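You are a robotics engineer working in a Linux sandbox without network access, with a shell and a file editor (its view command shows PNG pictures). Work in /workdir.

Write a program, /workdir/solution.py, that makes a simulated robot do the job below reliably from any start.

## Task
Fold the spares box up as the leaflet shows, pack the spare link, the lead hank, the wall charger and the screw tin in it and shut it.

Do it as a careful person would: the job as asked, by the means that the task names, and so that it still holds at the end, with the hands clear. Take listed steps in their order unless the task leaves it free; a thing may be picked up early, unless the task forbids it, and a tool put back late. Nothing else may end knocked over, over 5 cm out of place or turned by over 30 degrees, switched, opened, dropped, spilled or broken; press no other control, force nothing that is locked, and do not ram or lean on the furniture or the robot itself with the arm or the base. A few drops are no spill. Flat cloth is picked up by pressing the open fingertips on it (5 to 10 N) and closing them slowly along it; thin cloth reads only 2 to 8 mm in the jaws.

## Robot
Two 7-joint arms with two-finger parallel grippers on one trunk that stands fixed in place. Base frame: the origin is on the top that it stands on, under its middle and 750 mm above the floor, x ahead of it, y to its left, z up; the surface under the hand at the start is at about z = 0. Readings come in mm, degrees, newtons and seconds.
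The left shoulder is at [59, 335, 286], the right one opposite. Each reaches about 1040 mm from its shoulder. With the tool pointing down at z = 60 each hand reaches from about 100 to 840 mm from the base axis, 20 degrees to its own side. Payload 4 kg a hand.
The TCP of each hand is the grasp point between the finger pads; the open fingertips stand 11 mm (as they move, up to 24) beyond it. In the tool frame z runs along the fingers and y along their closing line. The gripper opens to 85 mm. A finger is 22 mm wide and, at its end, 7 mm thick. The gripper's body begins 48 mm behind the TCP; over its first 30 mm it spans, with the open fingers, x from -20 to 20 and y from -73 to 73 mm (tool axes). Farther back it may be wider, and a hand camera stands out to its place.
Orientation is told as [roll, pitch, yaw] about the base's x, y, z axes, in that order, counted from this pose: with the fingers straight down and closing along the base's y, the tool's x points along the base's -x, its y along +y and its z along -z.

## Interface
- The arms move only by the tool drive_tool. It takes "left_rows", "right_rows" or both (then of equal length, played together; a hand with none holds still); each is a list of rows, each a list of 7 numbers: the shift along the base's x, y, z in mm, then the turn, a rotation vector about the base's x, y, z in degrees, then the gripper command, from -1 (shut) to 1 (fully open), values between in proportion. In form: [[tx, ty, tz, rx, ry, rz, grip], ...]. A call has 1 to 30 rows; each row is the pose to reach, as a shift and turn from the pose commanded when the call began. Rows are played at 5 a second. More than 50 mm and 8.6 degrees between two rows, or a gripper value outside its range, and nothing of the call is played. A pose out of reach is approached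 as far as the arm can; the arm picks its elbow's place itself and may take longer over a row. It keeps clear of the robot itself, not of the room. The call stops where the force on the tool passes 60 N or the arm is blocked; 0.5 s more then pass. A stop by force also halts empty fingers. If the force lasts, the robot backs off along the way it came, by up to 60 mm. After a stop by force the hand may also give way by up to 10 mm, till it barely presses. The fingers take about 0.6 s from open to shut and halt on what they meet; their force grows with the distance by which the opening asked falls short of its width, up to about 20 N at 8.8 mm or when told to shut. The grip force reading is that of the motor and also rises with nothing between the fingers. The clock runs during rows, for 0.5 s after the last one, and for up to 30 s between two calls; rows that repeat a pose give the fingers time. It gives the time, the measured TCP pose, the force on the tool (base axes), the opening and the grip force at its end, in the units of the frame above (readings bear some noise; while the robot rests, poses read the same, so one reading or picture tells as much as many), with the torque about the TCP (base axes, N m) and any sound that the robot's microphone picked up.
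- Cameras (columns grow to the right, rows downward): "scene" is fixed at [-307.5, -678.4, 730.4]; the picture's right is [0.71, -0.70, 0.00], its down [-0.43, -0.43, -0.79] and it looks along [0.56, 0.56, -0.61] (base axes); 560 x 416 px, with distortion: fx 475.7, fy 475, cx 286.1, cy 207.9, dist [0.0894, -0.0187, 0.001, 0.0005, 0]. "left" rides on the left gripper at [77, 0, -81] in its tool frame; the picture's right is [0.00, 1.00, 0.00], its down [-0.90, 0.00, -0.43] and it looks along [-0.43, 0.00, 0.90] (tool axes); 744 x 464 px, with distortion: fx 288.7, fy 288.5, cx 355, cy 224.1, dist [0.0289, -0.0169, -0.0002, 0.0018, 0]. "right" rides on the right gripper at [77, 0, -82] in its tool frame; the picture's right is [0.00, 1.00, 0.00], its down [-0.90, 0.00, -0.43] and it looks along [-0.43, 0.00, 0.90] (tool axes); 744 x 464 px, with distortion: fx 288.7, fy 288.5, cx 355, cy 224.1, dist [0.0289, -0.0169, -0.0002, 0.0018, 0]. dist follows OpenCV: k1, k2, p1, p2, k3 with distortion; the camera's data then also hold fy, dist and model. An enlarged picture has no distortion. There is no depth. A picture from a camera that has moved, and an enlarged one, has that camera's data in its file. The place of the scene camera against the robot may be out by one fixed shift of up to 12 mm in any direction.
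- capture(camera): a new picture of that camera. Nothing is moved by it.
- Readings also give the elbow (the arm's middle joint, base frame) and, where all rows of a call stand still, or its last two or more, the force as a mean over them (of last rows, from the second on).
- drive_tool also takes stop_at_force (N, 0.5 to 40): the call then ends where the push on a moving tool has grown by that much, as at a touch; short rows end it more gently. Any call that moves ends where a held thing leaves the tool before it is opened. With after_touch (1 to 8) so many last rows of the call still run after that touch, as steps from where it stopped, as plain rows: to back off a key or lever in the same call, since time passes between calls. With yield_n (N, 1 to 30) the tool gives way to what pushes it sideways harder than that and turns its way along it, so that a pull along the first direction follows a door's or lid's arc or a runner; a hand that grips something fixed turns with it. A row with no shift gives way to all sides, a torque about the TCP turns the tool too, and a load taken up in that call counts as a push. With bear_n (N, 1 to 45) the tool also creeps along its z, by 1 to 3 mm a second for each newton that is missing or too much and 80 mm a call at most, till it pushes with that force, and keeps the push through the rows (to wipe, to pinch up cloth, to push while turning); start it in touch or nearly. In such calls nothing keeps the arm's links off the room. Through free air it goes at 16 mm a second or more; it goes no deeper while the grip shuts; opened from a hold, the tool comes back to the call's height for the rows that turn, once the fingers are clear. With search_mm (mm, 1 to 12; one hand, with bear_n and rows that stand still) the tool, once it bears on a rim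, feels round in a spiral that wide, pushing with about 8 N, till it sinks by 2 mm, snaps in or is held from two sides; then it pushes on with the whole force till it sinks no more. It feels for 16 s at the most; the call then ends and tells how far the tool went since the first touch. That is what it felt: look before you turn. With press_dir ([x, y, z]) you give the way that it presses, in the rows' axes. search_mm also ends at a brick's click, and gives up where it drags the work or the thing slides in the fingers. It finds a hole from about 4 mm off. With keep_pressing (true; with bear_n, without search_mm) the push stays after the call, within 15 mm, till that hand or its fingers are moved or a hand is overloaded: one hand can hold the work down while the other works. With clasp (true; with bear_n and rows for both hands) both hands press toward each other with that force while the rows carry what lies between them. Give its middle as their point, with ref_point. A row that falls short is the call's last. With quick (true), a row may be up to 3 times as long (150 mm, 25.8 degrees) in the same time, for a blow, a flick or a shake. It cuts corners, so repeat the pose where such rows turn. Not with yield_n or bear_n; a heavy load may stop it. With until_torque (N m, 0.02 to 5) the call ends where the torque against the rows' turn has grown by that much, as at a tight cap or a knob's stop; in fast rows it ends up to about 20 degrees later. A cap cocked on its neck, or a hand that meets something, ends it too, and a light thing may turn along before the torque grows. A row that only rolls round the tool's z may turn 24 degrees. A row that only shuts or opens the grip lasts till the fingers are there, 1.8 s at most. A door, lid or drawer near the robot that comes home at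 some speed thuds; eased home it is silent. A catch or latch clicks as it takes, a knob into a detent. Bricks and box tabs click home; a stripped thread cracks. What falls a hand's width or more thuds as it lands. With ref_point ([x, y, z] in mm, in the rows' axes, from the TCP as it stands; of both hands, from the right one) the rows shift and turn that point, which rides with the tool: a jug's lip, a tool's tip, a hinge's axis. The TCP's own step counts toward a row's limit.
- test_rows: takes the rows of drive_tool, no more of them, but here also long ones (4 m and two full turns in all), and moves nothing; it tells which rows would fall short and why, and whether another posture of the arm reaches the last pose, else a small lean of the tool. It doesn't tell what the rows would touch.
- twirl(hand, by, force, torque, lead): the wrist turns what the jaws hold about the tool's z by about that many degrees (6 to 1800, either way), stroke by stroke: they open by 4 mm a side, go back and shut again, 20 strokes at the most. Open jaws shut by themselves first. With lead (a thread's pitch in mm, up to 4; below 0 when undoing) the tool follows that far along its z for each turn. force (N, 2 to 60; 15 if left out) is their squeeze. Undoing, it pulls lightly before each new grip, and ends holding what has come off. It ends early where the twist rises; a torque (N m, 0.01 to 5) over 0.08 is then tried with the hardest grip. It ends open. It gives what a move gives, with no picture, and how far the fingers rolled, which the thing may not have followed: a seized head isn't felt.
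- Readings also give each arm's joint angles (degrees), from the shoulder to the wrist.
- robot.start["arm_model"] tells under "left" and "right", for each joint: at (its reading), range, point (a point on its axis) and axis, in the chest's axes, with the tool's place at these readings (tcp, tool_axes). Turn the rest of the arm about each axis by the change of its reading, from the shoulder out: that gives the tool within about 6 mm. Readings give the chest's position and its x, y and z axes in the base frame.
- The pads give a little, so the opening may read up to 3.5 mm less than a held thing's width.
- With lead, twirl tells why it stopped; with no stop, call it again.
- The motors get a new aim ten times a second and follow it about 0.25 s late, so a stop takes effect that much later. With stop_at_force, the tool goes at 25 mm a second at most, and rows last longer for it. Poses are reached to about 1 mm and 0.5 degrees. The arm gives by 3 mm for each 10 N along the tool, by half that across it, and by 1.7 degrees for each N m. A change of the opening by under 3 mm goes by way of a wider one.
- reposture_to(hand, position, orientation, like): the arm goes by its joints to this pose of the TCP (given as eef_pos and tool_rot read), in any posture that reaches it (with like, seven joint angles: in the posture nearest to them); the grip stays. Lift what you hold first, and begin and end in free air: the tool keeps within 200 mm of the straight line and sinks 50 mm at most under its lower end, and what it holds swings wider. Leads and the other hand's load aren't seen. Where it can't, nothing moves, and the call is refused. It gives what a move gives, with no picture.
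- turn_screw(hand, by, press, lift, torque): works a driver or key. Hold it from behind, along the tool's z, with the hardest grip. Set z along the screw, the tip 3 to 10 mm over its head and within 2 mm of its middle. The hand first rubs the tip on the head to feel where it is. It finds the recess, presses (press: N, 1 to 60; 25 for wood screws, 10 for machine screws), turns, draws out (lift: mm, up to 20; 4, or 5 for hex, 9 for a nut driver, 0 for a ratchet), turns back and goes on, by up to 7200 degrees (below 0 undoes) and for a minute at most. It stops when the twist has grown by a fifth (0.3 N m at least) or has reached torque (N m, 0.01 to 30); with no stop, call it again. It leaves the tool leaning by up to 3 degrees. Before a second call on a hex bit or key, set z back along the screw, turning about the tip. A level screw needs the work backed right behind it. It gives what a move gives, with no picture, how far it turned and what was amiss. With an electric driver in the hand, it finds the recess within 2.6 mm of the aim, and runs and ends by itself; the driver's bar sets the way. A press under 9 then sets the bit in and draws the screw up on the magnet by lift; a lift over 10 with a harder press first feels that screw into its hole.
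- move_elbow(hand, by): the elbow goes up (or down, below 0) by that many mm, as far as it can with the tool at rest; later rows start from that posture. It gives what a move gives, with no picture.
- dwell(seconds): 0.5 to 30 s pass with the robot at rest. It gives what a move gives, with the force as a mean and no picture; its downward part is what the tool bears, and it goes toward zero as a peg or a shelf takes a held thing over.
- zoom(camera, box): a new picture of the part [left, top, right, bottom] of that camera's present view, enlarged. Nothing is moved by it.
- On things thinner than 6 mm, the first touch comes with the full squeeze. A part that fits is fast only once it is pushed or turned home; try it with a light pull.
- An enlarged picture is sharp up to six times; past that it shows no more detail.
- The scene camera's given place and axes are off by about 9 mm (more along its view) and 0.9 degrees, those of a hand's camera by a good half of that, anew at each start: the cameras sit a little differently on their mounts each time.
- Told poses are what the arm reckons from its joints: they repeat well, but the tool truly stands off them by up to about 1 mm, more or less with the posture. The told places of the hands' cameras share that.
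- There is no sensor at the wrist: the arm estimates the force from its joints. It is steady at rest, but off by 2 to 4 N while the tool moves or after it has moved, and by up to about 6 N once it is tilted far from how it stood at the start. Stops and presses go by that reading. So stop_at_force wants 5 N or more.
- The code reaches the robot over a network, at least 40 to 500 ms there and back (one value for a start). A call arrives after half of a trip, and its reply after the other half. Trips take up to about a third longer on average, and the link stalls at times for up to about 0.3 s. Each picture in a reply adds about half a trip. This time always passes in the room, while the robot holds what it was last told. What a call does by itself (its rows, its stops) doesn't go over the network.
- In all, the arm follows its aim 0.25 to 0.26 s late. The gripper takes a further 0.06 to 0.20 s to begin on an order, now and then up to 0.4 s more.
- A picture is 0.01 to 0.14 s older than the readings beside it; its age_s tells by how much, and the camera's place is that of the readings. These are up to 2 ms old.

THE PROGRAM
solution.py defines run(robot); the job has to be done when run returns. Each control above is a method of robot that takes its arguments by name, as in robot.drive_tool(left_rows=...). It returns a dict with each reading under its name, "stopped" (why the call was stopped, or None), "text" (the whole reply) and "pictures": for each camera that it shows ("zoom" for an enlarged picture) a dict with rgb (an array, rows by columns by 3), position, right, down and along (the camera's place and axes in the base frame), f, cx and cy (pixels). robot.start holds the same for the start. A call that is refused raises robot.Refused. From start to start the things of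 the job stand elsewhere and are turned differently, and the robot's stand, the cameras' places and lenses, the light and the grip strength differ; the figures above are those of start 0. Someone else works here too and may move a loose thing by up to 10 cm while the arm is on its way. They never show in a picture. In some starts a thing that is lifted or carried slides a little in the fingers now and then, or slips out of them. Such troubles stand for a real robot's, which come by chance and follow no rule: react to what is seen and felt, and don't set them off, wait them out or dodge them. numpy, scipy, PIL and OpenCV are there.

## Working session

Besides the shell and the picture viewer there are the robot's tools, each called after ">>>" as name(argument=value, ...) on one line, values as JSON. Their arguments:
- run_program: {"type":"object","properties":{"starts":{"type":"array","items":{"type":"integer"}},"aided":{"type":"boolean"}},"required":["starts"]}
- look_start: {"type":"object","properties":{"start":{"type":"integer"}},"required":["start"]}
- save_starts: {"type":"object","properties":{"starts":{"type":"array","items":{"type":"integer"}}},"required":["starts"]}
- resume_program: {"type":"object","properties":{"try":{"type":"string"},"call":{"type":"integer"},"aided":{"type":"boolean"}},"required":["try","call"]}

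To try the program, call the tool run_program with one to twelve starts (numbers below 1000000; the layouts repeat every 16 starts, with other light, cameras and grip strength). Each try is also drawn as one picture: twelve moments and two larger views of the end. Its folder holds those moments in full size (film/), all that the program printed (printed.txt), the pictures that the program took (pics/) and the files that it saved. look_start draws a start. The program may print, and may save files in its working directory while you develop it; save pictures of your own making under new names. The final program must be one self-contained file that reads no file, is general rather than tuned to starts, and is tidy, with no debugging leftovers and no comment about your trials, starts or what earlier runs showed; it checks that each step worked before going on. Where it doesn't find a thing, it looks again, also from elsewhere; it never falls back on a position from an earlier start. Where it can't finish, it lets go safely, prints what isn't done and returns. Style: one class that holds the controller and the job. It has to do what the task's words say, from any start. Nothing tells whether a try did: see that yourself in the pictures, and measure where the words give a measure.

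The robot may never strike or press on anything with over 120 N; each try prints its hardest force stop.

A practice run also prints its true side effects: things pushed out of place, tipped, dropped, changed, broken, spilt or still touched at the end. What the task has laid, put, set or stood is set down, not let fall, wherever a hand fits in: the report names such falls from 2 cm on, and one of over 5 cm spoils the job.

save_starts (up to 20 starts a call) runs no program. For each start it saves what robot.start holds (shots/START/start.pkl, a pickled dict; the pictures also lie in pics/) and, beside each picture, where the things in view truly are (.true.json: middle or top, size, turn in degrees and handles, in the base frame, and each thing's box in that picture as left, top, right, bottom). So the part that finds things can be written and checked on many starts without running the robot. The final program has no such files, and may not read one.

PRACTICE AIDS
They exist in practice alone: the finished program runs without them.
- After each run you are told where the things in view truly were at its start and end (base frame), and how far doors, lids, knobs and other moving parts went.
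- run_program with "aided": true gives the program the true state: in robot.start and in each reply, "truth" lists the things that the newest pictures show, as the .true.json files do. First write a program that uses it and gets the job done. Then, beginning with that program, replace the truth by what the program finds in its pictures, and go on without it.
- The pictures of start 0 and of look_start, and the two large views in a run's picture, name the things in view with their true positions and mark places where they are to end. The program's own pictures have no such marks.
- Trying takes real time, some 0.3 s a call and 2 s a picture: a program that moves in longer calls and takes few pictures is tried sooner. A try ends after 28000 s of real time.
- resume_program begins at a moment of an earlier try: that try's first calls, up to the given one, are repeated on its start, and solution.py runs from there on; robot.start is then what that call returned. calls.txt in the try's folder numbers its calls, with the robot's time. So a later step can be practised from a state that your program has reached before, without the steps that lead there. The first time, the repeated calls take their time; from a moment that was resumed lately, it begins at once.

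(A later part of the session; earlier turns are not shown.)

```bash
cd /workdir; cat src/c_ctl.py
```

```text
class BoxJob:
    """The controller of both arms and the job that it does."""

    def __init__(self, robot):
        self.robot = robot
        self.state = robot.start
        self.aim = {}                   # the pose last commanded to each hand
        for hand in HANDS:
            self.aim[hand] = np.array([0, 0, 0, 0, 0, 0, min(self.state[hand + '_gripper_width'], 85.0)])
            self.aim[hand] = self.measured(hand)
        self.heard = ''
        self.box = None                 # pose of the box
        self.angles = dict.fromkeys(CREASES, 0.0)
        self.things = {}                # pose of each thing that lies on the table
        self.leaflet = None
        self.wall_x = self.edge_x = np.inf
        self.unsure = set()             # creases that were worked on since they were last seen
        self.packed = []
        self.load = None                # the hand that carries something

    # ------------------------------------------------------------------ moving the arms

    def measured(self, hand):
        axes = Rotation.from_euler('xyz', self.state[hand + '_tool_rot'], degrees=True).as_matrix()
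        up = axes[:, 2]
        lean = np.degrees(np.arccos(np.clip(up[2], -1, 1))) * up[:2] / max(np.linalg.norm(up[:2]), 1e-9)
        level = turn([lean[1], -lean[0], 0]) @ axes
        last = self.aim[hand]
        yaw = last[3] + wrap(np.degrees(np.arctan2(level[1, 0], level[0, 0])) - last[3])
        return np.array([*self.state[hand + '_eef_pos'], yaw, *lean, last[6]])

    def rows(self, hand, poses):
        start = self.aim[hand]
        turns = Rotation.from_matrix(tool_axes(poses) @ tool_axes(start).T).as_rotvec(degrees=True)
        return np.column_stack([poses[:, :3] - start[:3], turns, poses[:, 6] / 42.5 - 1]).tolist()

    def go(self, hand, poses, step=35.0, carrying=False, **options):
        """Lead a hand along the poses. True if a touch that was asked for has ended the move."""
        path = in_steps(self.aim[hand], poses, step)
        other, kept = OTHER[hand], self.aim[OTHER[hand]]
        while len(path):
            part = path[:20]
            rows = {hand + '_rows': self.rows(hand, part)}
            if self.aim[other] is not kept:
                rows[other + '_rows'] = self.rows(other, np.tile(kept, (len(part), 1)))
            self.state = self.robot.drive_tool(**rows, **options)
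            text, stopped = self.state['text'], self.state['stopped']
            self.heard += ' '.join(line for line in text.splitlines() if line.startswith('heard'))
            if not stopped and 'short by' not in text:
                self.aim[hand], self.aim[other], path = part[-1], kept, path[20:]
                continue
            self.aim[hand] = self.measured(hand)
            if not stopped:
                raise Trouble(f'the {hand} arm cannot reach its pose')
            self.aim[other] = self.measured(other)
            if 'held thing left' in stopped:
                if carrying:
                    raise Slipped(f'the {hand} hand has lost what it held')
                row = int(stopped.split('row ')[1].split()[0])
                self.aim[hand][6] = part[row - 1, 6]
                path = in_steps(self.aim[hand], path[row - 1:], step)
            elif 'stop_at_force' in options:
                return True
            else:
                raise Trouble(stopped)
        return False

    def free_room(self, balls):
        """For each set of balls, its least distance from the robot's stand, the wall or the leaflet."""
        room = np.minimum(from_stand(balls), self.wall_x - balls[..., 0])
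        if self.leaflet is not None:
            room = np.minimum(room, from_leaflet(balls, self.leaflet))
        return (room - balls[..., 3]).min(-1)

    def room(self, hand, poses, balls=None):
        """For each pose, the least room round the hand or before the end of the arm's range."""
        poses = np.atleast_2d(poses)
        line = arm_line(hand, poses)
        yaw = SIGN[hand] * poses[:, 3] - np.degrees(np.arctan2(line[:, 1], line[:, 0]))
        span = np.linalg.norm(line, axis=1)
        more_yaw = np.interp(span, (300, 380), (28, 0))     # a folded arm gains it by swinging its elbow
        return np.min([self.free_room(hand_balls(poses) if balls is None else balls),
                       span - LEAST_REACH, yaw - YAW_RANGE[0], YAW_RANGE[1] + more_yaw - yaw], axis=0)

    def arm_balls(self, hand):
        """Balls that enclose a whole arm as it stands."""
        joints = [SHOULDER * [1, SIGN[hand], 1], np.array(self.state[hand + '_elbow']), wrists(self.aim[hand])]
        links = np.vstack([np.linspace(a, b, 9) for a, b in zip(joints, joints[1:])])
        return np.vstack([hand_balls(self.aim[hand])[0], np.column_stack([links, np.full(len(links), 50)])])

    def card_balls(self, above):
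        """Balls along the edges of the card, as far as it stands above a height, in the box frame."""
        points = np.vstack([along_outline(panel, 12) for panel in panels(self.angles)])
        points = np.vstack([points[points[:, 2] > above], [0, 0, -1000]])
        return np.column_stack([points, np.full(len(points), 6)])

    def box_balls(self, above):
        return to_base(self.card_balls(above), self.box)

    def clearance(self, hand, poses, others):
        """The least room along a route, some more balls counted."""
        path = in_steps(poses[0], poses, 25)
        balls = hand_balls(path)
        return min(self.room(hand, path, balls).min(), gaps(balls, np.vstack(others)).min())

    @staticmethod
    def home(hand, place=HOME):
        return np.array(place, float) * [1, SIGN[hand], 1, SIGN[hand], 1, SIGN[hand], 1]

    def routes(self, hand, start, goal):
        """Routes by the joints between two poses in free air, those with room first."""
        others = np.vstack([self.arm_balls(OTHER[hand]), *([] if self.box is None else [self.box_balls(5)])])

        def least_room(balls):
            return min(self.free_room(balls).min(), gaps(balls, others).min())

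        enough = min(least_room(hand_balls([start, goal])), 16) - 3
        stops = [None, *itertools.product((250, 170, 330), SIGN[hand] * np.array([110, 200, 20, -80]))]
        tight = []
        for stop, rise, sink in itertools.product(stops, (0, 240, 340), (0, 240, 340)):
            up, over = changed(start, z=max(rise, start[2])), changed(goal, z=max(sink, goal[2]))
            poses = [start, up, *([changed(pose, x=stop[0], y=stop[1]) for pose in (up, over)] if stop else []), over, goal]
            poses = [start] + [pose for last, pose in zip(poses, poses[1:]) if np.abs(pose - last)[:6].max() > 1]
            joints = [self.state[hand + '_joint angles']] + [posture(hand, pose) for pose in poses[1:]]
            room = min((least_room(swing_balls(hand, *poses[k:k + 2], joints[k:k + 2])) for k in range(len(poses) - 1)), default=enough)
            if room >= enough:
                yield poses[1:]
            elif room > min(enough, 0) - 5:
                tight.append((room, poses[1:]))
        yield from (poses for _, poses in sorted(tight, key=lambda route: -route[0]))

    def travel(self, hand, goal):
        """Go straight up, across by the joints, so that the elbow keeps its place, and straight down."""
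        if np.abs(self.aim[hand] - goal).max() < 2:
            return
        if self.aim[hand][2] < TRAVEL_Z - 1:
            up = changed(self.aim[hand], z=TRAVEL_Z)
            self.go(hand, [up, changed(up, opening=goal[6])], 45)
        over = changed(goal, z=max(goal[2], TRAVEL_Z))
        for _ in range(4):
            for route in itertools.islice(self.routes(hand, self.aim[hand], over), 6):
                if not route or self.swing(hand, route[0]):
                    break
            else:
                raise Trouble(f'the {hand} hand has no free way')
            if all(self.swing(hand, pose) for pose in route[1:]):
                return np.abs(self.aim[hand] - goal).max() > 0.1 and self.go(hand, [over, goal], 45)
        raise Trouble(f'the {hand} hand has no free way')

    def swing(self, hand, pose):
        """Go to a pose by the joints. False if the robot will not."""
        orientation = Rotation.from_matrix(tool_axes(pose) @ TOOL_DOWN).as_euler('xyz', degrees=True)
        try:
            self.state = self.robot.reposture_to(hand=hand, position=pose[:3].tolist(), orientation=orientation.tolist(),
                                                 like=posture(hand, pose).tolist())
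        except self.robot.Refused:
            return False
        self.aim[hand] = changed(pose, opening=self.aim[hand][6])
        if self.state['stopped']:
            self.aim = {each: self.measured(each) for each in HANDS}
            raise Trouble(self.state['stopped'])
        return True

    def go_home(self, *hands):
        for hand in hands or HANDS:
            self.travel(hand, self.home(hand))

    def make_way(self, hand, path):
        """Take the other hand out of the way of this one's path."""
        balls = hand_balls([*path, *[changed(pose, z=TRAVEL_Z) for pose in path]])
        places = [self.home(OTHER[hand], place) for place in PARKS]
        self.travel(OTHER[hand], max(places, key=lambda place: min(gaps(hand_balls(place), balls).min(), 40)))

    # ------------------------------------------------------------------ working on the box

    def footprint(self):
        """Points round the card as it now stands, in the box frame."""
        corners = np.vstack([panel[:, :2] for panel in panels(self.angles)])
        return along_outline(cv2.convexHull(corners.astype(np.float32))[:, 0], 12)

    def box_room(self, footprint, box):
        points = to_base(footprint, box)
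        room = self.wall_x - points[:, 0].max()
        if self.leaflet is not None:
            room = min(room, outside(points, self.leaflet, LEAFLET).min())
        return room

    def choices(self, work):
        """Each way to do the work with all its poses, and the holds that stay out of its way."""
        hold_balls = hand_balls(work.holds)
        card = self.card_balls(work.holds[:, 2].min() - 17)
        clear = gaps(hold_balls, np.vstack([card, *work.swept])) > -1
        holds, hold_balls = work.holds[clear], hold_balls[clear]
        choices = []
        for cost, strokes in work.ways:
            poses = np.vstack(strokes)
            poses = np.vstack([poses, *[changed(poses[k], z=max(z, poses[k, 2])) for k in (0, -1) for z in (90, 170)]])
            poses = poses[np.unique(np.round(poses / 9), axis=0, return_index=True)[1]]
            apart = gaps(hold_balls, hand_balls(poses))
            push = strokes[0][-1][:2] - strokes[0][0][:2]
            lever = np.abs((holds[:, :2] - strokes[0][0][:2]) @ spin(push, 90)) / (np.linalg.norm(push) + 0.1)
            costs = cost + 0.4 * np.hypot(holds[:, 4], holds[:, 5]) + 0.15 * lever
            keep = apart > 5
            presses = work.presses
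            if presses is not None:
                presses = presses[gaps(hand_balls(presses), hand_balls(strokes[-1])) > 5]
            if keep.any() and (presses is None or len(presses)):
                choices.append((costs[keep], strokes, poses, holds[keep], hold_balls[keep], apart[keep], presses))
        return choices

    def cast(self, choices, box, margin):
        """The best (hand, strokes, hold, press) with the box at this pose, or None."""
        best, top = None, -np.inf
        for costs, strokes, poses, holds, hold_balls, apart, presses in choices:
            for hand in HANDS:
                path = placed(hand, poses, box)
                room, press = self.room(hand, path).min(), None
                if presses is not None and room >= margin:
                    pressing = placed(OTHER[hand], presses, box)
                    rooms = np.minimum(self.room(OTHER[hand], pressing), SIGN[hand] * (path[0, 1] - pressing[:, 1]) - 60)
                    pick = np.argmax(np.minimum(rooms, 14) - 0.3 * np.abs(presses[:, 5]) - 0.01 * np.abs(pressing[:, 3]))
                    room, press = min(room, rooms[pick]), presses[pick]
                if room < margin:
                    continue
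                held = placed(OTHER[hand], holds, box)
                own_side = (SIGN[hand] * wrists(path)[:, 1]).min() - SIGN[hand] * wrists(held)[:, 1] - 40
                rooms = np.min([self.room(OTHER[hand], held, to_base(hold_balls, box)), apart + 3, own_side], axis=0)
                scores = np.minimum(np.minimum(rooms, room), 14) - costs + 0.15 * min(SIGN[hand] * path[0, 1], 0)
                scores -= 0.01 * (np.abs(held[:, 3]) + abs(path[0, 3]))
                scores[rooms < margin] = -np.inf
                if scores.max() > top:
                    best, top = (hand, strokes, holds[scores.argmax()], press), scores.max()
        return best

    def stage_for(self, choices, wanted):
        """The box pose nearest to the wanted one at which the work can be done."""
        footprint = self.footprint()
        shifts = np.array(list(itertools.product(range(-100, 101, 10), range(-80, 91, 10), (0, -8, 8))), float)
        for shift in shifts[np.argsort(np.linalg.norm(shifts * [1, 1, 3], axis=1), kind='stable')]:
            box = wanted + shift
            if self.box_room(footprint, box) >= 8 and self.cast(choices, box, 6):
                return box
        raise Trouble('there is no room to work on the box')

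    def set_up(self, work, wanted):
        """Bring the box to where the work can be done and clear the table round it."""
        choices = self.choices(work)
        for _ in range(4):
            cast = abs(wrap(self.box[2] - wanted[2])) < 90 and self.cast(choices, self.box, 1)
            if not cast:
                self.move_box(self.stage_for(choices, wanted))
            elif not self.clear_table([self.box], hand_balls(placed(cast[0], np.vstack(cast[1]), self.box))):
                return cast
            self.see_box()
        raise Trouble('the box does not come to rest where it can be worked on')

    def perform(self, work, wanted):
        """One hand holds the box down while the other makes the strokes."""
        hand, strokes, hold, press = self.set_up(work, wanted)
        holder = OTHER[hand]
        hold = placed(holder, hold, self.box)
        self.travel(holder, changed(hold, z=hold[2] + 100))
        self.check_box(holder)
        self.press(holder, hold, 34)
        self.travel(hand, placed(hand, strokes[0][0], self.box))
        box, anchor = self.box, self.measured(holder)[:2]
        for stroke in strokes:
            self.go(hand, placed(hand, stroke, self.box))
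            self.box = box + np.append(self.measured(holder)[:2] - anchor, 0)     # it slides with the holder
        if press is not None:
            self.press_tabs(hand, press)
        self.go_home(hand, holder)

    def press(self, hand, pose, force):
        """Come down on what lies under the fingertips at this pose and bear on it."""
        self.go(hand, [changed(pose, z=pose[2] + dz) for dz in (20, 10, 3, -2, -7)])
        missing = force - self.state[hand + '_wrist_force'][2]
        self.go(hand, [changed(pose, z=pose[2] - 7 - np.clip(missing / STIFFNESS, -3, 9))])

    def move_box(self, goal, sides=SIDES):
        """Pinch a raised side, which squares it, and slide the box; to turn it round, lift it over the things."""
        swing = wrap(goal[2] - self.box[2])
        raised = [SIGN[name] for name in sides if self.angles[name + ' side'] > 55]
        if not raised:
            return self.drag_box(goal)
        lift = 36 if abs(swing) > 90 else 0
        best, top = None, -np.inf
        for swing in ([swing, swing - 360 * np.sign(swing)] if lift else [swing]):
            boxes = self.box_path(goal, swing)
            for hand, side, u, yaw, lean in itertools.product(HANDS, raised, (35, 0, -30), (0, 180), (0, 10, -10)):
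                grip = tip_pose([u, side * SIDE, 12], yaw, (lean, 0))
                path = np.array([placed(hand, grip, box) for box in boxes])
                path[:, 3] = path[0, 3] + boxes[:, 2] - boxes[0, 2]
                room = self.room(hand, [changed(pose, opening=36) for pose in path]).min()
                score = min(room, 20) - 0.4 * abs(lean) - 0.05 * abs(u - 35)
                if room > 0 and score > top:
                    best, top = (hand, grip, side, boxes, path), score
        if best is None:
            raise Trouble('no hand can move the box')
        hand, grip, side, boxes, path = best
        if self.clear_table(boxes[-1:] if lift else boxes):
            return
        lean_out = 12 * cos(self.angles['left side' if side > 0 else 'right side'])

        def astride(pose, box, opening):
            shift = spin([0, side * (opening / 12 + lean_out / 2)], box[2])
            return changed(pose, x=pose[0] + shift[0], y=pose[1] + shift[1], opening=opening)

        self.make_way(hand, path)
        self.travel(hand, changed(astride(path[0], boxes[0], 36), z=path[0, 2] + 100))
        self.check_box(hand)
        self.go(hand, [astride(path[0], boxes[0], 36)])
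        self.go(hand, [astride(path[0], boxes[0], 18), path[0], path[0], path[0]])
        width = self.state[hand + '_gripper_width']
        if not 0.5 < width < 7:
            self.go(hand, [changed(path[0], opening=36)])
            self.go_home(hand)
            raise Trouble('the hand has missed the side of the box')
        path[:, 2] += lift
        end = changed(path[-1], z=path[-1, 2] - lift)
        self.go(hand, [*path, end], 15, carrying=True)
        self.box = np.array(goal, float)
        self.go(hand, [astride(end, goal, 18), astride(end, goal, 36), astride(end, goal, 36)])
        self.go_home(hand)

    def box_path(self, goal, swing):
        """Box poses on the way to the goal. A long swing is made first, away from the post."""
        end = self.box[2] + swing
        keys = [self.box, *([(*self.box[:2], end)] if abs(swing) > 90 else []), (*goal[:2], end)]
        return np.vstack([np.linspace(a, b, int(np.abs(np.subtract(b, a)).max() / 6) + 2) for a, b in zip(keys, keys[1:])])

    def drag_box(self, goal):
        """Press both fingertips on the flat blank and slide it."""
        goal = np.array([*goal[:2], self.box[2] + np.clip(wrap(goal[2] - self.box[2]), -10, 10)])
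        boxes = self.box_path(goal, goal[2] - self.box[2])
        if self.clear_table(boxes):
            return
        options = [(hand, np.array([placed(hand, tip_pose([u, 0, CARD - 4], yaw, opening=60), box) for box in boxes]))
                   for hand in HANDS for u in (45, 0) for yaw in (0, 180)]
        hand, path = max(options, key=lambda option: min(self.room(*option).min(), 20))
        self.make_way(hand, path)
        self.travel(hand, changed(path[0], z=path[0, 2] + 100))
        self.check_box(hand)
        self.go(hand, [*[changed(path[0], z=path[0, 2] + dz) for dz in (20, 10, 4)], *path])
        self.box = goal
        self.go_home(hand)
```

```bash
cd /workdir; cat src/d_ops.py src/e_things.py
```

```text
    # ------------------------------------------------------------------ the strokes of each fold

    @staticmethod
    def across(crease, out, camera):
        """A maker of poses whose outer pad (or inner one) is x outside a crease and z above the table."""
        out = np.array(out, float)
        yaw = np.degrees(np.arctan2(out[1], out[0])) + 90 * camera

        def at(x, z, opening=60, lean=4.8, pad=1):
            return tip_pose([*(crease + x * out), z], yaw, lean * out, opening, pad * out)
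        return at

    @staticmethod
    def prise(at, width, bite):
        """Strokes that press a pad on a panel's edge and take it up by friction, half way."""
        return [[at(width + 6, z) for z in (9, 3, -0.8, -0.8)] + [at(width + x, -0.8 + min(x, 0) / 15) for x in np.linspace(3, -bite, 7)],
                [at((width - bite) * cos(a), (width - 3) * sin(a) - 0.8 - bite / 15) for a in (4, 10, 17, 24, 31, 38, 45)]]

    def panel_work(self, creases, out, width, r, most, bite, spots):
        """Prise a panel up, get under it and bend it far over, so that it springs back to upright."""
        ways = []
        for (rank, crease), camera in itertools.product(enumerate(creases), (1, -1)):
            at = self.across(crease, out, camera)

            def over(a):
                push = np.interp(a, (most - 25, most), (0, 7))
                return at(r * cos(a) + 1.5 * sin(a), 1.5 + r * sin(a) - 1.5 * cos(a) - push, 46)

            ways.append((rank, [
                *self.prise(at, width, bite),
                [at(0.8 * width, 0.45 * width), at(width + 4, 8), at(width + 5, 3, 46), at(width + 5, 2, 46)],
                [at(width * cos(a) - 2, max(2, width * sin(a) - 11), 46) for a in range(20, 81, 10)] + [at(1.5, r - 2, 46)],
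                [*map(over, np.linspace(100, most - 28, 4)), *[over(most - a) for a in (20, 13, 6, 0, 0, 0)]],
                [*map(over, np.linspace(most - 15, 90, 5)), at(12, r, 46), at(14, r + 22, 46)]]))
        return Work(ways, holds_at(spots), [])

    def side_work(self, side, attempt=0):
        return self.panel_work([(u, side * SIDE) for u in (45, 20, -20, -45)], (0, side), WALL, 33, 168, 14 + 3 * attempt,
                               [(u, -side * 50, CARD) for u in (-20, 0, 20)])

    def wing_work(self, side, attempt):
        return self.panel_work([(u, side * WING) for u in (176, 160)], (0, side), WING_WIDTH, 21, 170, 15 + 3 * attempt,
                               [(u, -side * 50, CARD) for u in (165, 185)])

    def flap_work(self, attempt):
        return self.panel_work([(END + WALL + LID, v) for v in (30, -30, 50, -50)], (1, 0), FLAP_WIDTH, 22.5, 175, 24 + 2 * attempt,
                               [(160, v, CARD) for v in (-50, -25, 0, 25, 50)])

    def ear_work(self, side, end):
        """Sweep an ear round, right up to the side, so that it springs back to square.

        The pad starts low and rises as it goes: else the side tips in and the ear digs into the card."""
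        most = 160 if end > 0 else 152
        start = self.angles[ear_name(side, end)] - 16
        keys = np.array([(-62, 25, 41, 8), (-30, 28, 22, 8), (0, 40, 1, 9), (30, 39, -15, 14), (60, 28, -27, 20), (90, 13, -32, 24)])
        ways = []
        for tilt, yaw in itertools.product(((0, 3), (0, -3), (0, -8), (9, -6), (-9, -6), (14, -9), (-14, -9)), (0, 180)):
            def at(along, out, z, opening):
                return tip_pose([end * (EAR + along), side * (99 + out), z], yaw, (tilt[0], side * tilt[1]), opening, (0, side))

            def pad(a):
                return at(*[np.interp(a, keys[:, 0], keys[:, k]) for k in (1, 2, 3)], 36)

            def shut(a):
                return at(35 * cos(a), 1 - 35 * sin(a), 24, 0)

            ways.append((0.4 * abs(tilt[0]) - 0.5 * tilt[1], [
                [*map(pad, np.linspace(start, 90, 11)), *map(shut, (68, 68, *np.linspace(80, most, 6)))],
                [*map(shut, range(most, 34, -20))]]))
        return Work(ways, holds_at([(u, -side * v, CARD) for u in (0, 25, -25) for v in (45, 62)]), [])

    def front_work(self, strokes, places):
        ways = [(0, strokes(self.across((-END, side * v), (-1, 0), camera)))
                for v, side, camera in itertools.product(places, (1, -1), (1, -1))]
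        return Work(ways, holds_at([(u, v, CARD) for u in (0, 18) for v in (0, -25, 25, -55, 55)]), [])

    def curl_work(self, attempt):
        """Fold the inner wall flat onto the front wall, so that it springs back to a right angle.

        Pushing along the inner wall as it rises makes its own crease give way, not the wall top's."""
        def strokes(at):
            return [self.prise(at, FRONT_WIDTH, 15)[0],
                    [at(*p) for p in ((64.5, 1), (64, 4), (63.5, 8))],
                    [at(x, z, 60, lean) for x, z, lean in ((62.5, 11, 4), (61, 15, 2))],
                    [at(x, z, 60, lean) for x, z, lean in ((59, 18, 0), (56, 21, -3))],
                    [at(x, z, 60, lean) for x, z, lean in ((53, 24, -6), (50, 26, -9))],
                    [at(x, z, 60, lean) for x, z, lean in ((46, 27, -12), (42, 27, -14))],
                    [at(x, z, 60, lean) for x, z, lean in ((58, 24, -7), (74, 16, 0), (82, 10, 0))],
                    [at(*p, 60, 0) for p in ((72, 10), (66, 13), (61, 18), (56, 24), (51, 27))],
                    [at(*p, 60, 0) for p in ((46, 28), (40, 27), (34, 25))],
                    [at(*p, 60, 0) for p in ((29, 22), (25, 18), (22, 13))],
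                    [at(*p, 60, 0) for p in ((20, 9), (19, 6))],
                    [at(*p, 60, 0) for p in ((21, 15), (28, 30), (42, 34), (56, 34))]]
        return self.front_work(strokes, (32, 22, 10))

    def roll_work(self, attempt):
        """Raise the front wall, roll the inner wall over the ears and pinch the two together."""
        width = WALL + 6 * cos(self.angles['wall top'])

        def strokes(at):
            return [[at(width + 10, 20, 68), at(width + 10, 5, 68), *self.prise(at, width, 11)[0][3:]],
                    self.prise(at, width, 11)[1],
                    [at(x, z, 60, lean) for x, z, lean in ((20, 28, 7), (15, 31, 9), (11, 33, 11), (8, 35, 13), (5, 37, 15),
                                                           (3, 38, 17), (1, 39, 18), (-1, 40, 19))],
                    [at(-1, 40, opening, 19) for opening in (55, 50, 46, 42, 39, 36, 36)],
                    [at(*p) for p in ((0, 37, 35, 18), (1, 34, 34, 17), (2, 32, 34, 13), (2, 31, 33, 8))],
                    [at(*p) for p in ((2, 30, 33, 3), (2, 27, 33, 0), (2, 24, 33, 0), (2, 21, 30, 0))],
                    [at(*p, 0) for p in ((2, 18, 27), (2, 15, 23), (2, 13, 19), (2, 12, 16))],
                    [at(2, 12, 12, 0), at(1, 12, 8, 0)],
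                    [at(-4.5, 12, 0, 0)] * 3]
        presses = [tip_pose([-END, side * v, RIM], yaw, (0, side * lean))
                   for side, v, yaw, lean in itertools.product((1, -1), (50, 70, 80), range(0, 360, 90), (0, 7, 14, -7))]
        return self.front_work(strokes, (45, 34, 56))._replace(presses=np.array(presses))

    def press_tabs(self, hand, press):
        """While one hand pinches the front wall, the other presses on its top till the tabs click."""
        for _ in range(3):
            if self.state[hand + '_gripper_width'] > 13:
                self.go(hand, [self.aim[hand]] * 6)
        if not 4 < self.state[hand + '_gripper_width'] < 22:
            raise Trouble('the inner wall has not rolled over')
        presser = OTHER[hand]
        u, v = from_base(self.measured(hand), self.box)
        press = placed(presser, changed(press, x=u - 1), self.box)
        self.travel(presser, changed(press, z=press[2] + 12))
        self.heard = ''
        self.go(presser, [changed(press, z=press[2] + dz) for dz in (4, 0, -4, -8)])
        pinch = self.aim[hand]
        for _ in range(3):
            if self.heard.count('click') < 2:
                self.go(hand, [changed(pinch, opening=self.state[hand + '_gripper_width'] + 3)] * 2)
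                self.go(hand, [pinch, pinch, changed(pinch, z=pinch[2] - 4)])
        if self.heard.count('click') < 2:
            raise Trouble('the tabs have not clicked')
        top = placed(hand, tip_pose([u, v, RIM], pinch[3] - self.box[2]), self.box)
        self.go(hand, [changed(pinch, opening=24)] * 2 + [changed(top, z=top[2] + 10, opening=w) for w in (24, 0, 0)])
        self.go(hand, [changed(top, z=top[2] + dz) for dz in (3, -2, -6, -9, -9, 0, 10)])

    @staticmethod
    def on_lid(slope, wall, along=LID, inward=-CARD / 2):
        """A point of the lid, as its distance beyond the back crease and its height."""
        return spin((WALL, 0), wall) + spin((along, inward), slope) + (0, CARD / 2)

    def lift_work(self, attempt):
        """Pinch the flap and swing the lid up, so that the back wall's crease is the first to give way."""
        start, bent = self.angles['back wall'], self.angles['lid']
        ways = []
        for v, camera in itertools.product((30, -30, 55, -55), (1, -1)):
            at = self.across((END, v), (1, 0), camera)

            def held(wall, opening=0, above=0):
                return at(*self.on_lid(wall + bent, wall, LID + 1, 11 + above), opening, -wall - bent, 0)

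            ways.append((0, [[held(start, 30, 30), held(start, 30), held(start, 14), *[held(start)] * 3],
                             [held(wall) for wall in (*np.linspace(start, 42, 11), 36, 30, 24, 19)],
                             [held(19, 20), held(19, 30), held(19, 30, 30)]]))
        return Work(ways, holds_at([(-END + 2, v, RIM) for v in (80, -80, 55, -55)]))

    def shut_work(self, attempt):
        """Push the lid up and over, hold it back so that the flap goes in, and press it home."""
        bent = self.angles['lid']
        start = self.angles['back wall'] + bent

        def wall(slope):
            return min(slope - bent, np.interp(slope, (135, 158, 167, 178), (90, 81, 81, 90)))

        ways = []
        for v, yaw in itertools.product((55, -55, 35, -35), (0, 180)):
            def at(slope, behind=0, push=0):
                if slope < 90:
                    x, z = self.on_lid(slope, wall(slope)) - (0, np.interp(slope, (30, 90), (50, 36)))
                else:
                    x, z = self.on_lid(slope, wall(slope), np.interp(slope, (90, 135), (87, 93)))
                return tip_pose([END + x + FINGER / 2 + behind, v, max(z, 4) - push], yaw)

            ways.append((0, [[at(start, 16), *map(at, np.arange(start, 146, 5))],
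                             [*map(at, (150, 154, 158))],
                             [*map(at, (161, 163, 165))],
                             [*map(at, (167, 169, 171))],
                             [*map(at, (174, 177, 180))],
                             [at(180, 0, push) for push in (2, 5, 7, 7)],
                             [at(180, 0, push) for push in (3, 0, -3, -6, -12, -25)]]))
        swept = [(END + x, v, z, 0) for slope in range(90, 150, 8) for inward in (0, 26) for v in np.linspace(-85, 85, 18)
                 for x, z in [self.on_lid(slope, 90, LID, inward)]]
        return Work(ways, holds_at([(-END - 1.5, v, RIM) for v in (76, -76, 60, -60)], (0, 180), (0, -6)), [swept])

    # ------------------------------------------------------------------ carrying the things

    def plan_carry(self, name, goals):
        """The best (hand, poses, width) to take a thing to one of the goals (x, y, angle, z), or None."""
        length, width, height = THINGS[name][0]
        start = self.things[name]
        others = [thing_balls(other, pose) for other, pose in self.things.items() if other != name]
        near, tall = [*others, self.box_balls(0)], self.box_balls(CARRY_Z - 2)
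        if length == width:
            grips = [(0, a, width) for a in range(0, 360, 30)]
        else:
            grips = [(u, a, width) for a in (0, 180) for u in ((0, 14, -14) if length > 80 else (0,))]
        leans = [*[(a, 0) for a in (0, 10, -10, 20, -20, 26, -26, 32, -32)], (0, 7), (0, -7), *itertools.product((12, -12), (12, -12))]
        options = []
        for hand, (u, a, span), lean in itertools.product(HANDS, grips, leans):
            grip = tip_pose([u, 0, height / 4 + 0.4 * abs(lean[1]) + 0.1 * abs(lean[0])], a, spin(lean, a), span)
            take = placed(hand, grip, start)
            room = self.clearance(hand, [changed(take, opening=span + 16, z=z) for z in (take[2], 140)], near)
            cost = 0.3 * abs(lean[0]) + 0.7 * abs(lean[1]) + 0.3 * abs(u) + 0.01 * np.linalg.norm(self.home(hand)[:2] - take[:2])
            if room > -4:
                options.append((min(room, 12) - cost, cost, room, hand, grip, take, span, a))
        best, top = None, -np.inf
        for bound, cost, room, hand, grip, take, span, a in sorted(options, key=lambda option: -option[0]):
            for goal, flip in itertools.product(goals, (0, 180)):
                if bound <= top:
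                    return best
                end = np.array([*goal[:2], goal[2] + flip - (a if length == width else 0)])
                put = placed(hand, grip, end) + [0, 0, goal[3] - 1, 0, 0, 0, 0]
                up, over = (changed(pose, z=take[2] + CARRY_Z) for pose in (take, put))
                beside = to_base([from_base(put, self.box)[0], np.sign(from_base(take, self.box)[1]) * 165], self.box)
                ways = [[up, over]] + [[up, changed(pose, x=beside[0], y=beside[1]), over] for pose in (over, up)]
                for way in ways:
                    path = in_steps(up, way, 25)
                    for pose in path:       # the lean turns with the hand, so that the thing stays level
                        pose[4:6] = spin(take[4:6], pose[3] - take[3])
                    load = np.vstack([thing_balls(name, (*pose[:2], start[2] + pose[3] - take[3]), CARRY_Z) for pose in path])
                    least = min(room, self.clearance(hand, [*path, put], [tall]), gaps(load, tall),
                                self.clearance(hand, [changed(put, opening=span + 10)], others) + 6,
                                self.free_room(load))
                    score = min(least, 12) - cost - 0.01 * abs(put[3] - take[3]) - 0.5 * (len(way) - 2)
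                    if least > -4 and score > top:
                        best, top = (hand, np.array([take, *path, put]), span), score
        return best

    def carry(self, name, goals):
        """Take a thing and set it down at one of the goals, or else where it can be taken anew."""
        for _ in range(4):
            plan = self.plan_carry(name, goals) or self.plan_carry(name, self.free_spots(name, [self.box]))
            if plan is None:
                raise Trouble(f'no hand can carry the {name}')
            hand, path, span = plan
            self.make_way(hand, path)
            self.travel(hand, changed(path[0], z=120, opening=span + 16))
            before = self.things[name]
            self.see_thing(name, hand)
            if np.linalg.norm(self.things[name][:2] - before[:2]) < 2 and abs(wrap(self.things[name][2] - before[2], 180)) < 4:
                break
        else:
            raise Trouble(f'the {name} does not stay where it was seen')
        take = changed(path[0], opening=span + 16)
        self.go(hand, [changed(take, z=take[2] + 26)])
        if self.go(hand, [take], stop_at_force=15):
            raise Trouble(f'a finger has met something beside the {name}')
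        path[:, 6] = 0
        self.go(hand, [path[0]] * 4)
        held = self.state[hand + '_gripper_width']
        if not 0.6 * span < held < span + 6:
            self.go(hand, [take] * 3)
            raise Trouble(f'the hand has missed the {name}')
        self.load = hand
        self.go(hand, path[1:-1], 25, carrying=True)
        if abs(self.state[hand + '_gripper_width'] - held) > 6:
            raise Slipped(f'the {name} has slipped')
        self.go(hand, [changed(path[-1], z=path[-1, 2] + 24)], carrying=True)
        self.set_down(hand, path[-1, 2])
        self.things[name] = np.array([*path[-1, :2], self.things[name][2] + path[-1, 3] - path[0, 3]])
        self.go_home(hand)

    def set_down(self, hand, z):
        """Lower what the hand holds until it stands, then let go of it."""
        self.go(hand, [changed(self.aim[hand], z=z)], carrying=True, stop_at_force=10)
        self.load = None
        self.go(hand, [changed(self.aim[hand], opening=min(self.state[hand + '_gripper_width'] + 11, 85))] * 3)

    def free_spots(self, name, boxes):
        """Places on the table for a thing, nearest first, that leave room for the box at these poses."""
        card = np.vstack([to_base(self.footprint(), box) for box in (*boxes, self.box)])
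        taken = np.vstack([np.column_stack([card, np.full((len(card), 2), (10, 0))]),
                           *[thing_balls(*item) for item in self.things.items()]])
        spots = []
        for spot in itertools.product(range(150, int(min(self.edge_x, self.wall_x)) - 70, 25), range(-300, 301, 15), (0, 90), [0]):
            body = thing_balls(name, spot)
            if gaps(body, taken) > 35 and np.abs(body[:, 1] - boxes[-1][1]).min() > 200 and self.box_room(body[:, :2], np.zeros(3)) > 60:
                spots.append(spot)
        return sorted(spots, key=lambda spot: np.linalg.norm(self.things[name][:2] - spot[:2]))[:16]

    def clear_table(self, boxes, balls=None):
        """Lay aside what is in the way of the box at these poses, or of the fingers. True if there was any."""
        card = np.vstack([to_base(self.footprint(), box) for box in boxes])
        zone = np.column_stack([card, np.full((len(card), 2), (10, 0))])
        for name, pose in self.things.items():
            body = thing_balls(name, pose)
            if name not in self.packed and (gaps(body, zone) < 3 or (balls is not None and gaps(body, balls) < 0)):
                self.carry(name, self.free_spots(name, boxes))
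                return True
        return False
```

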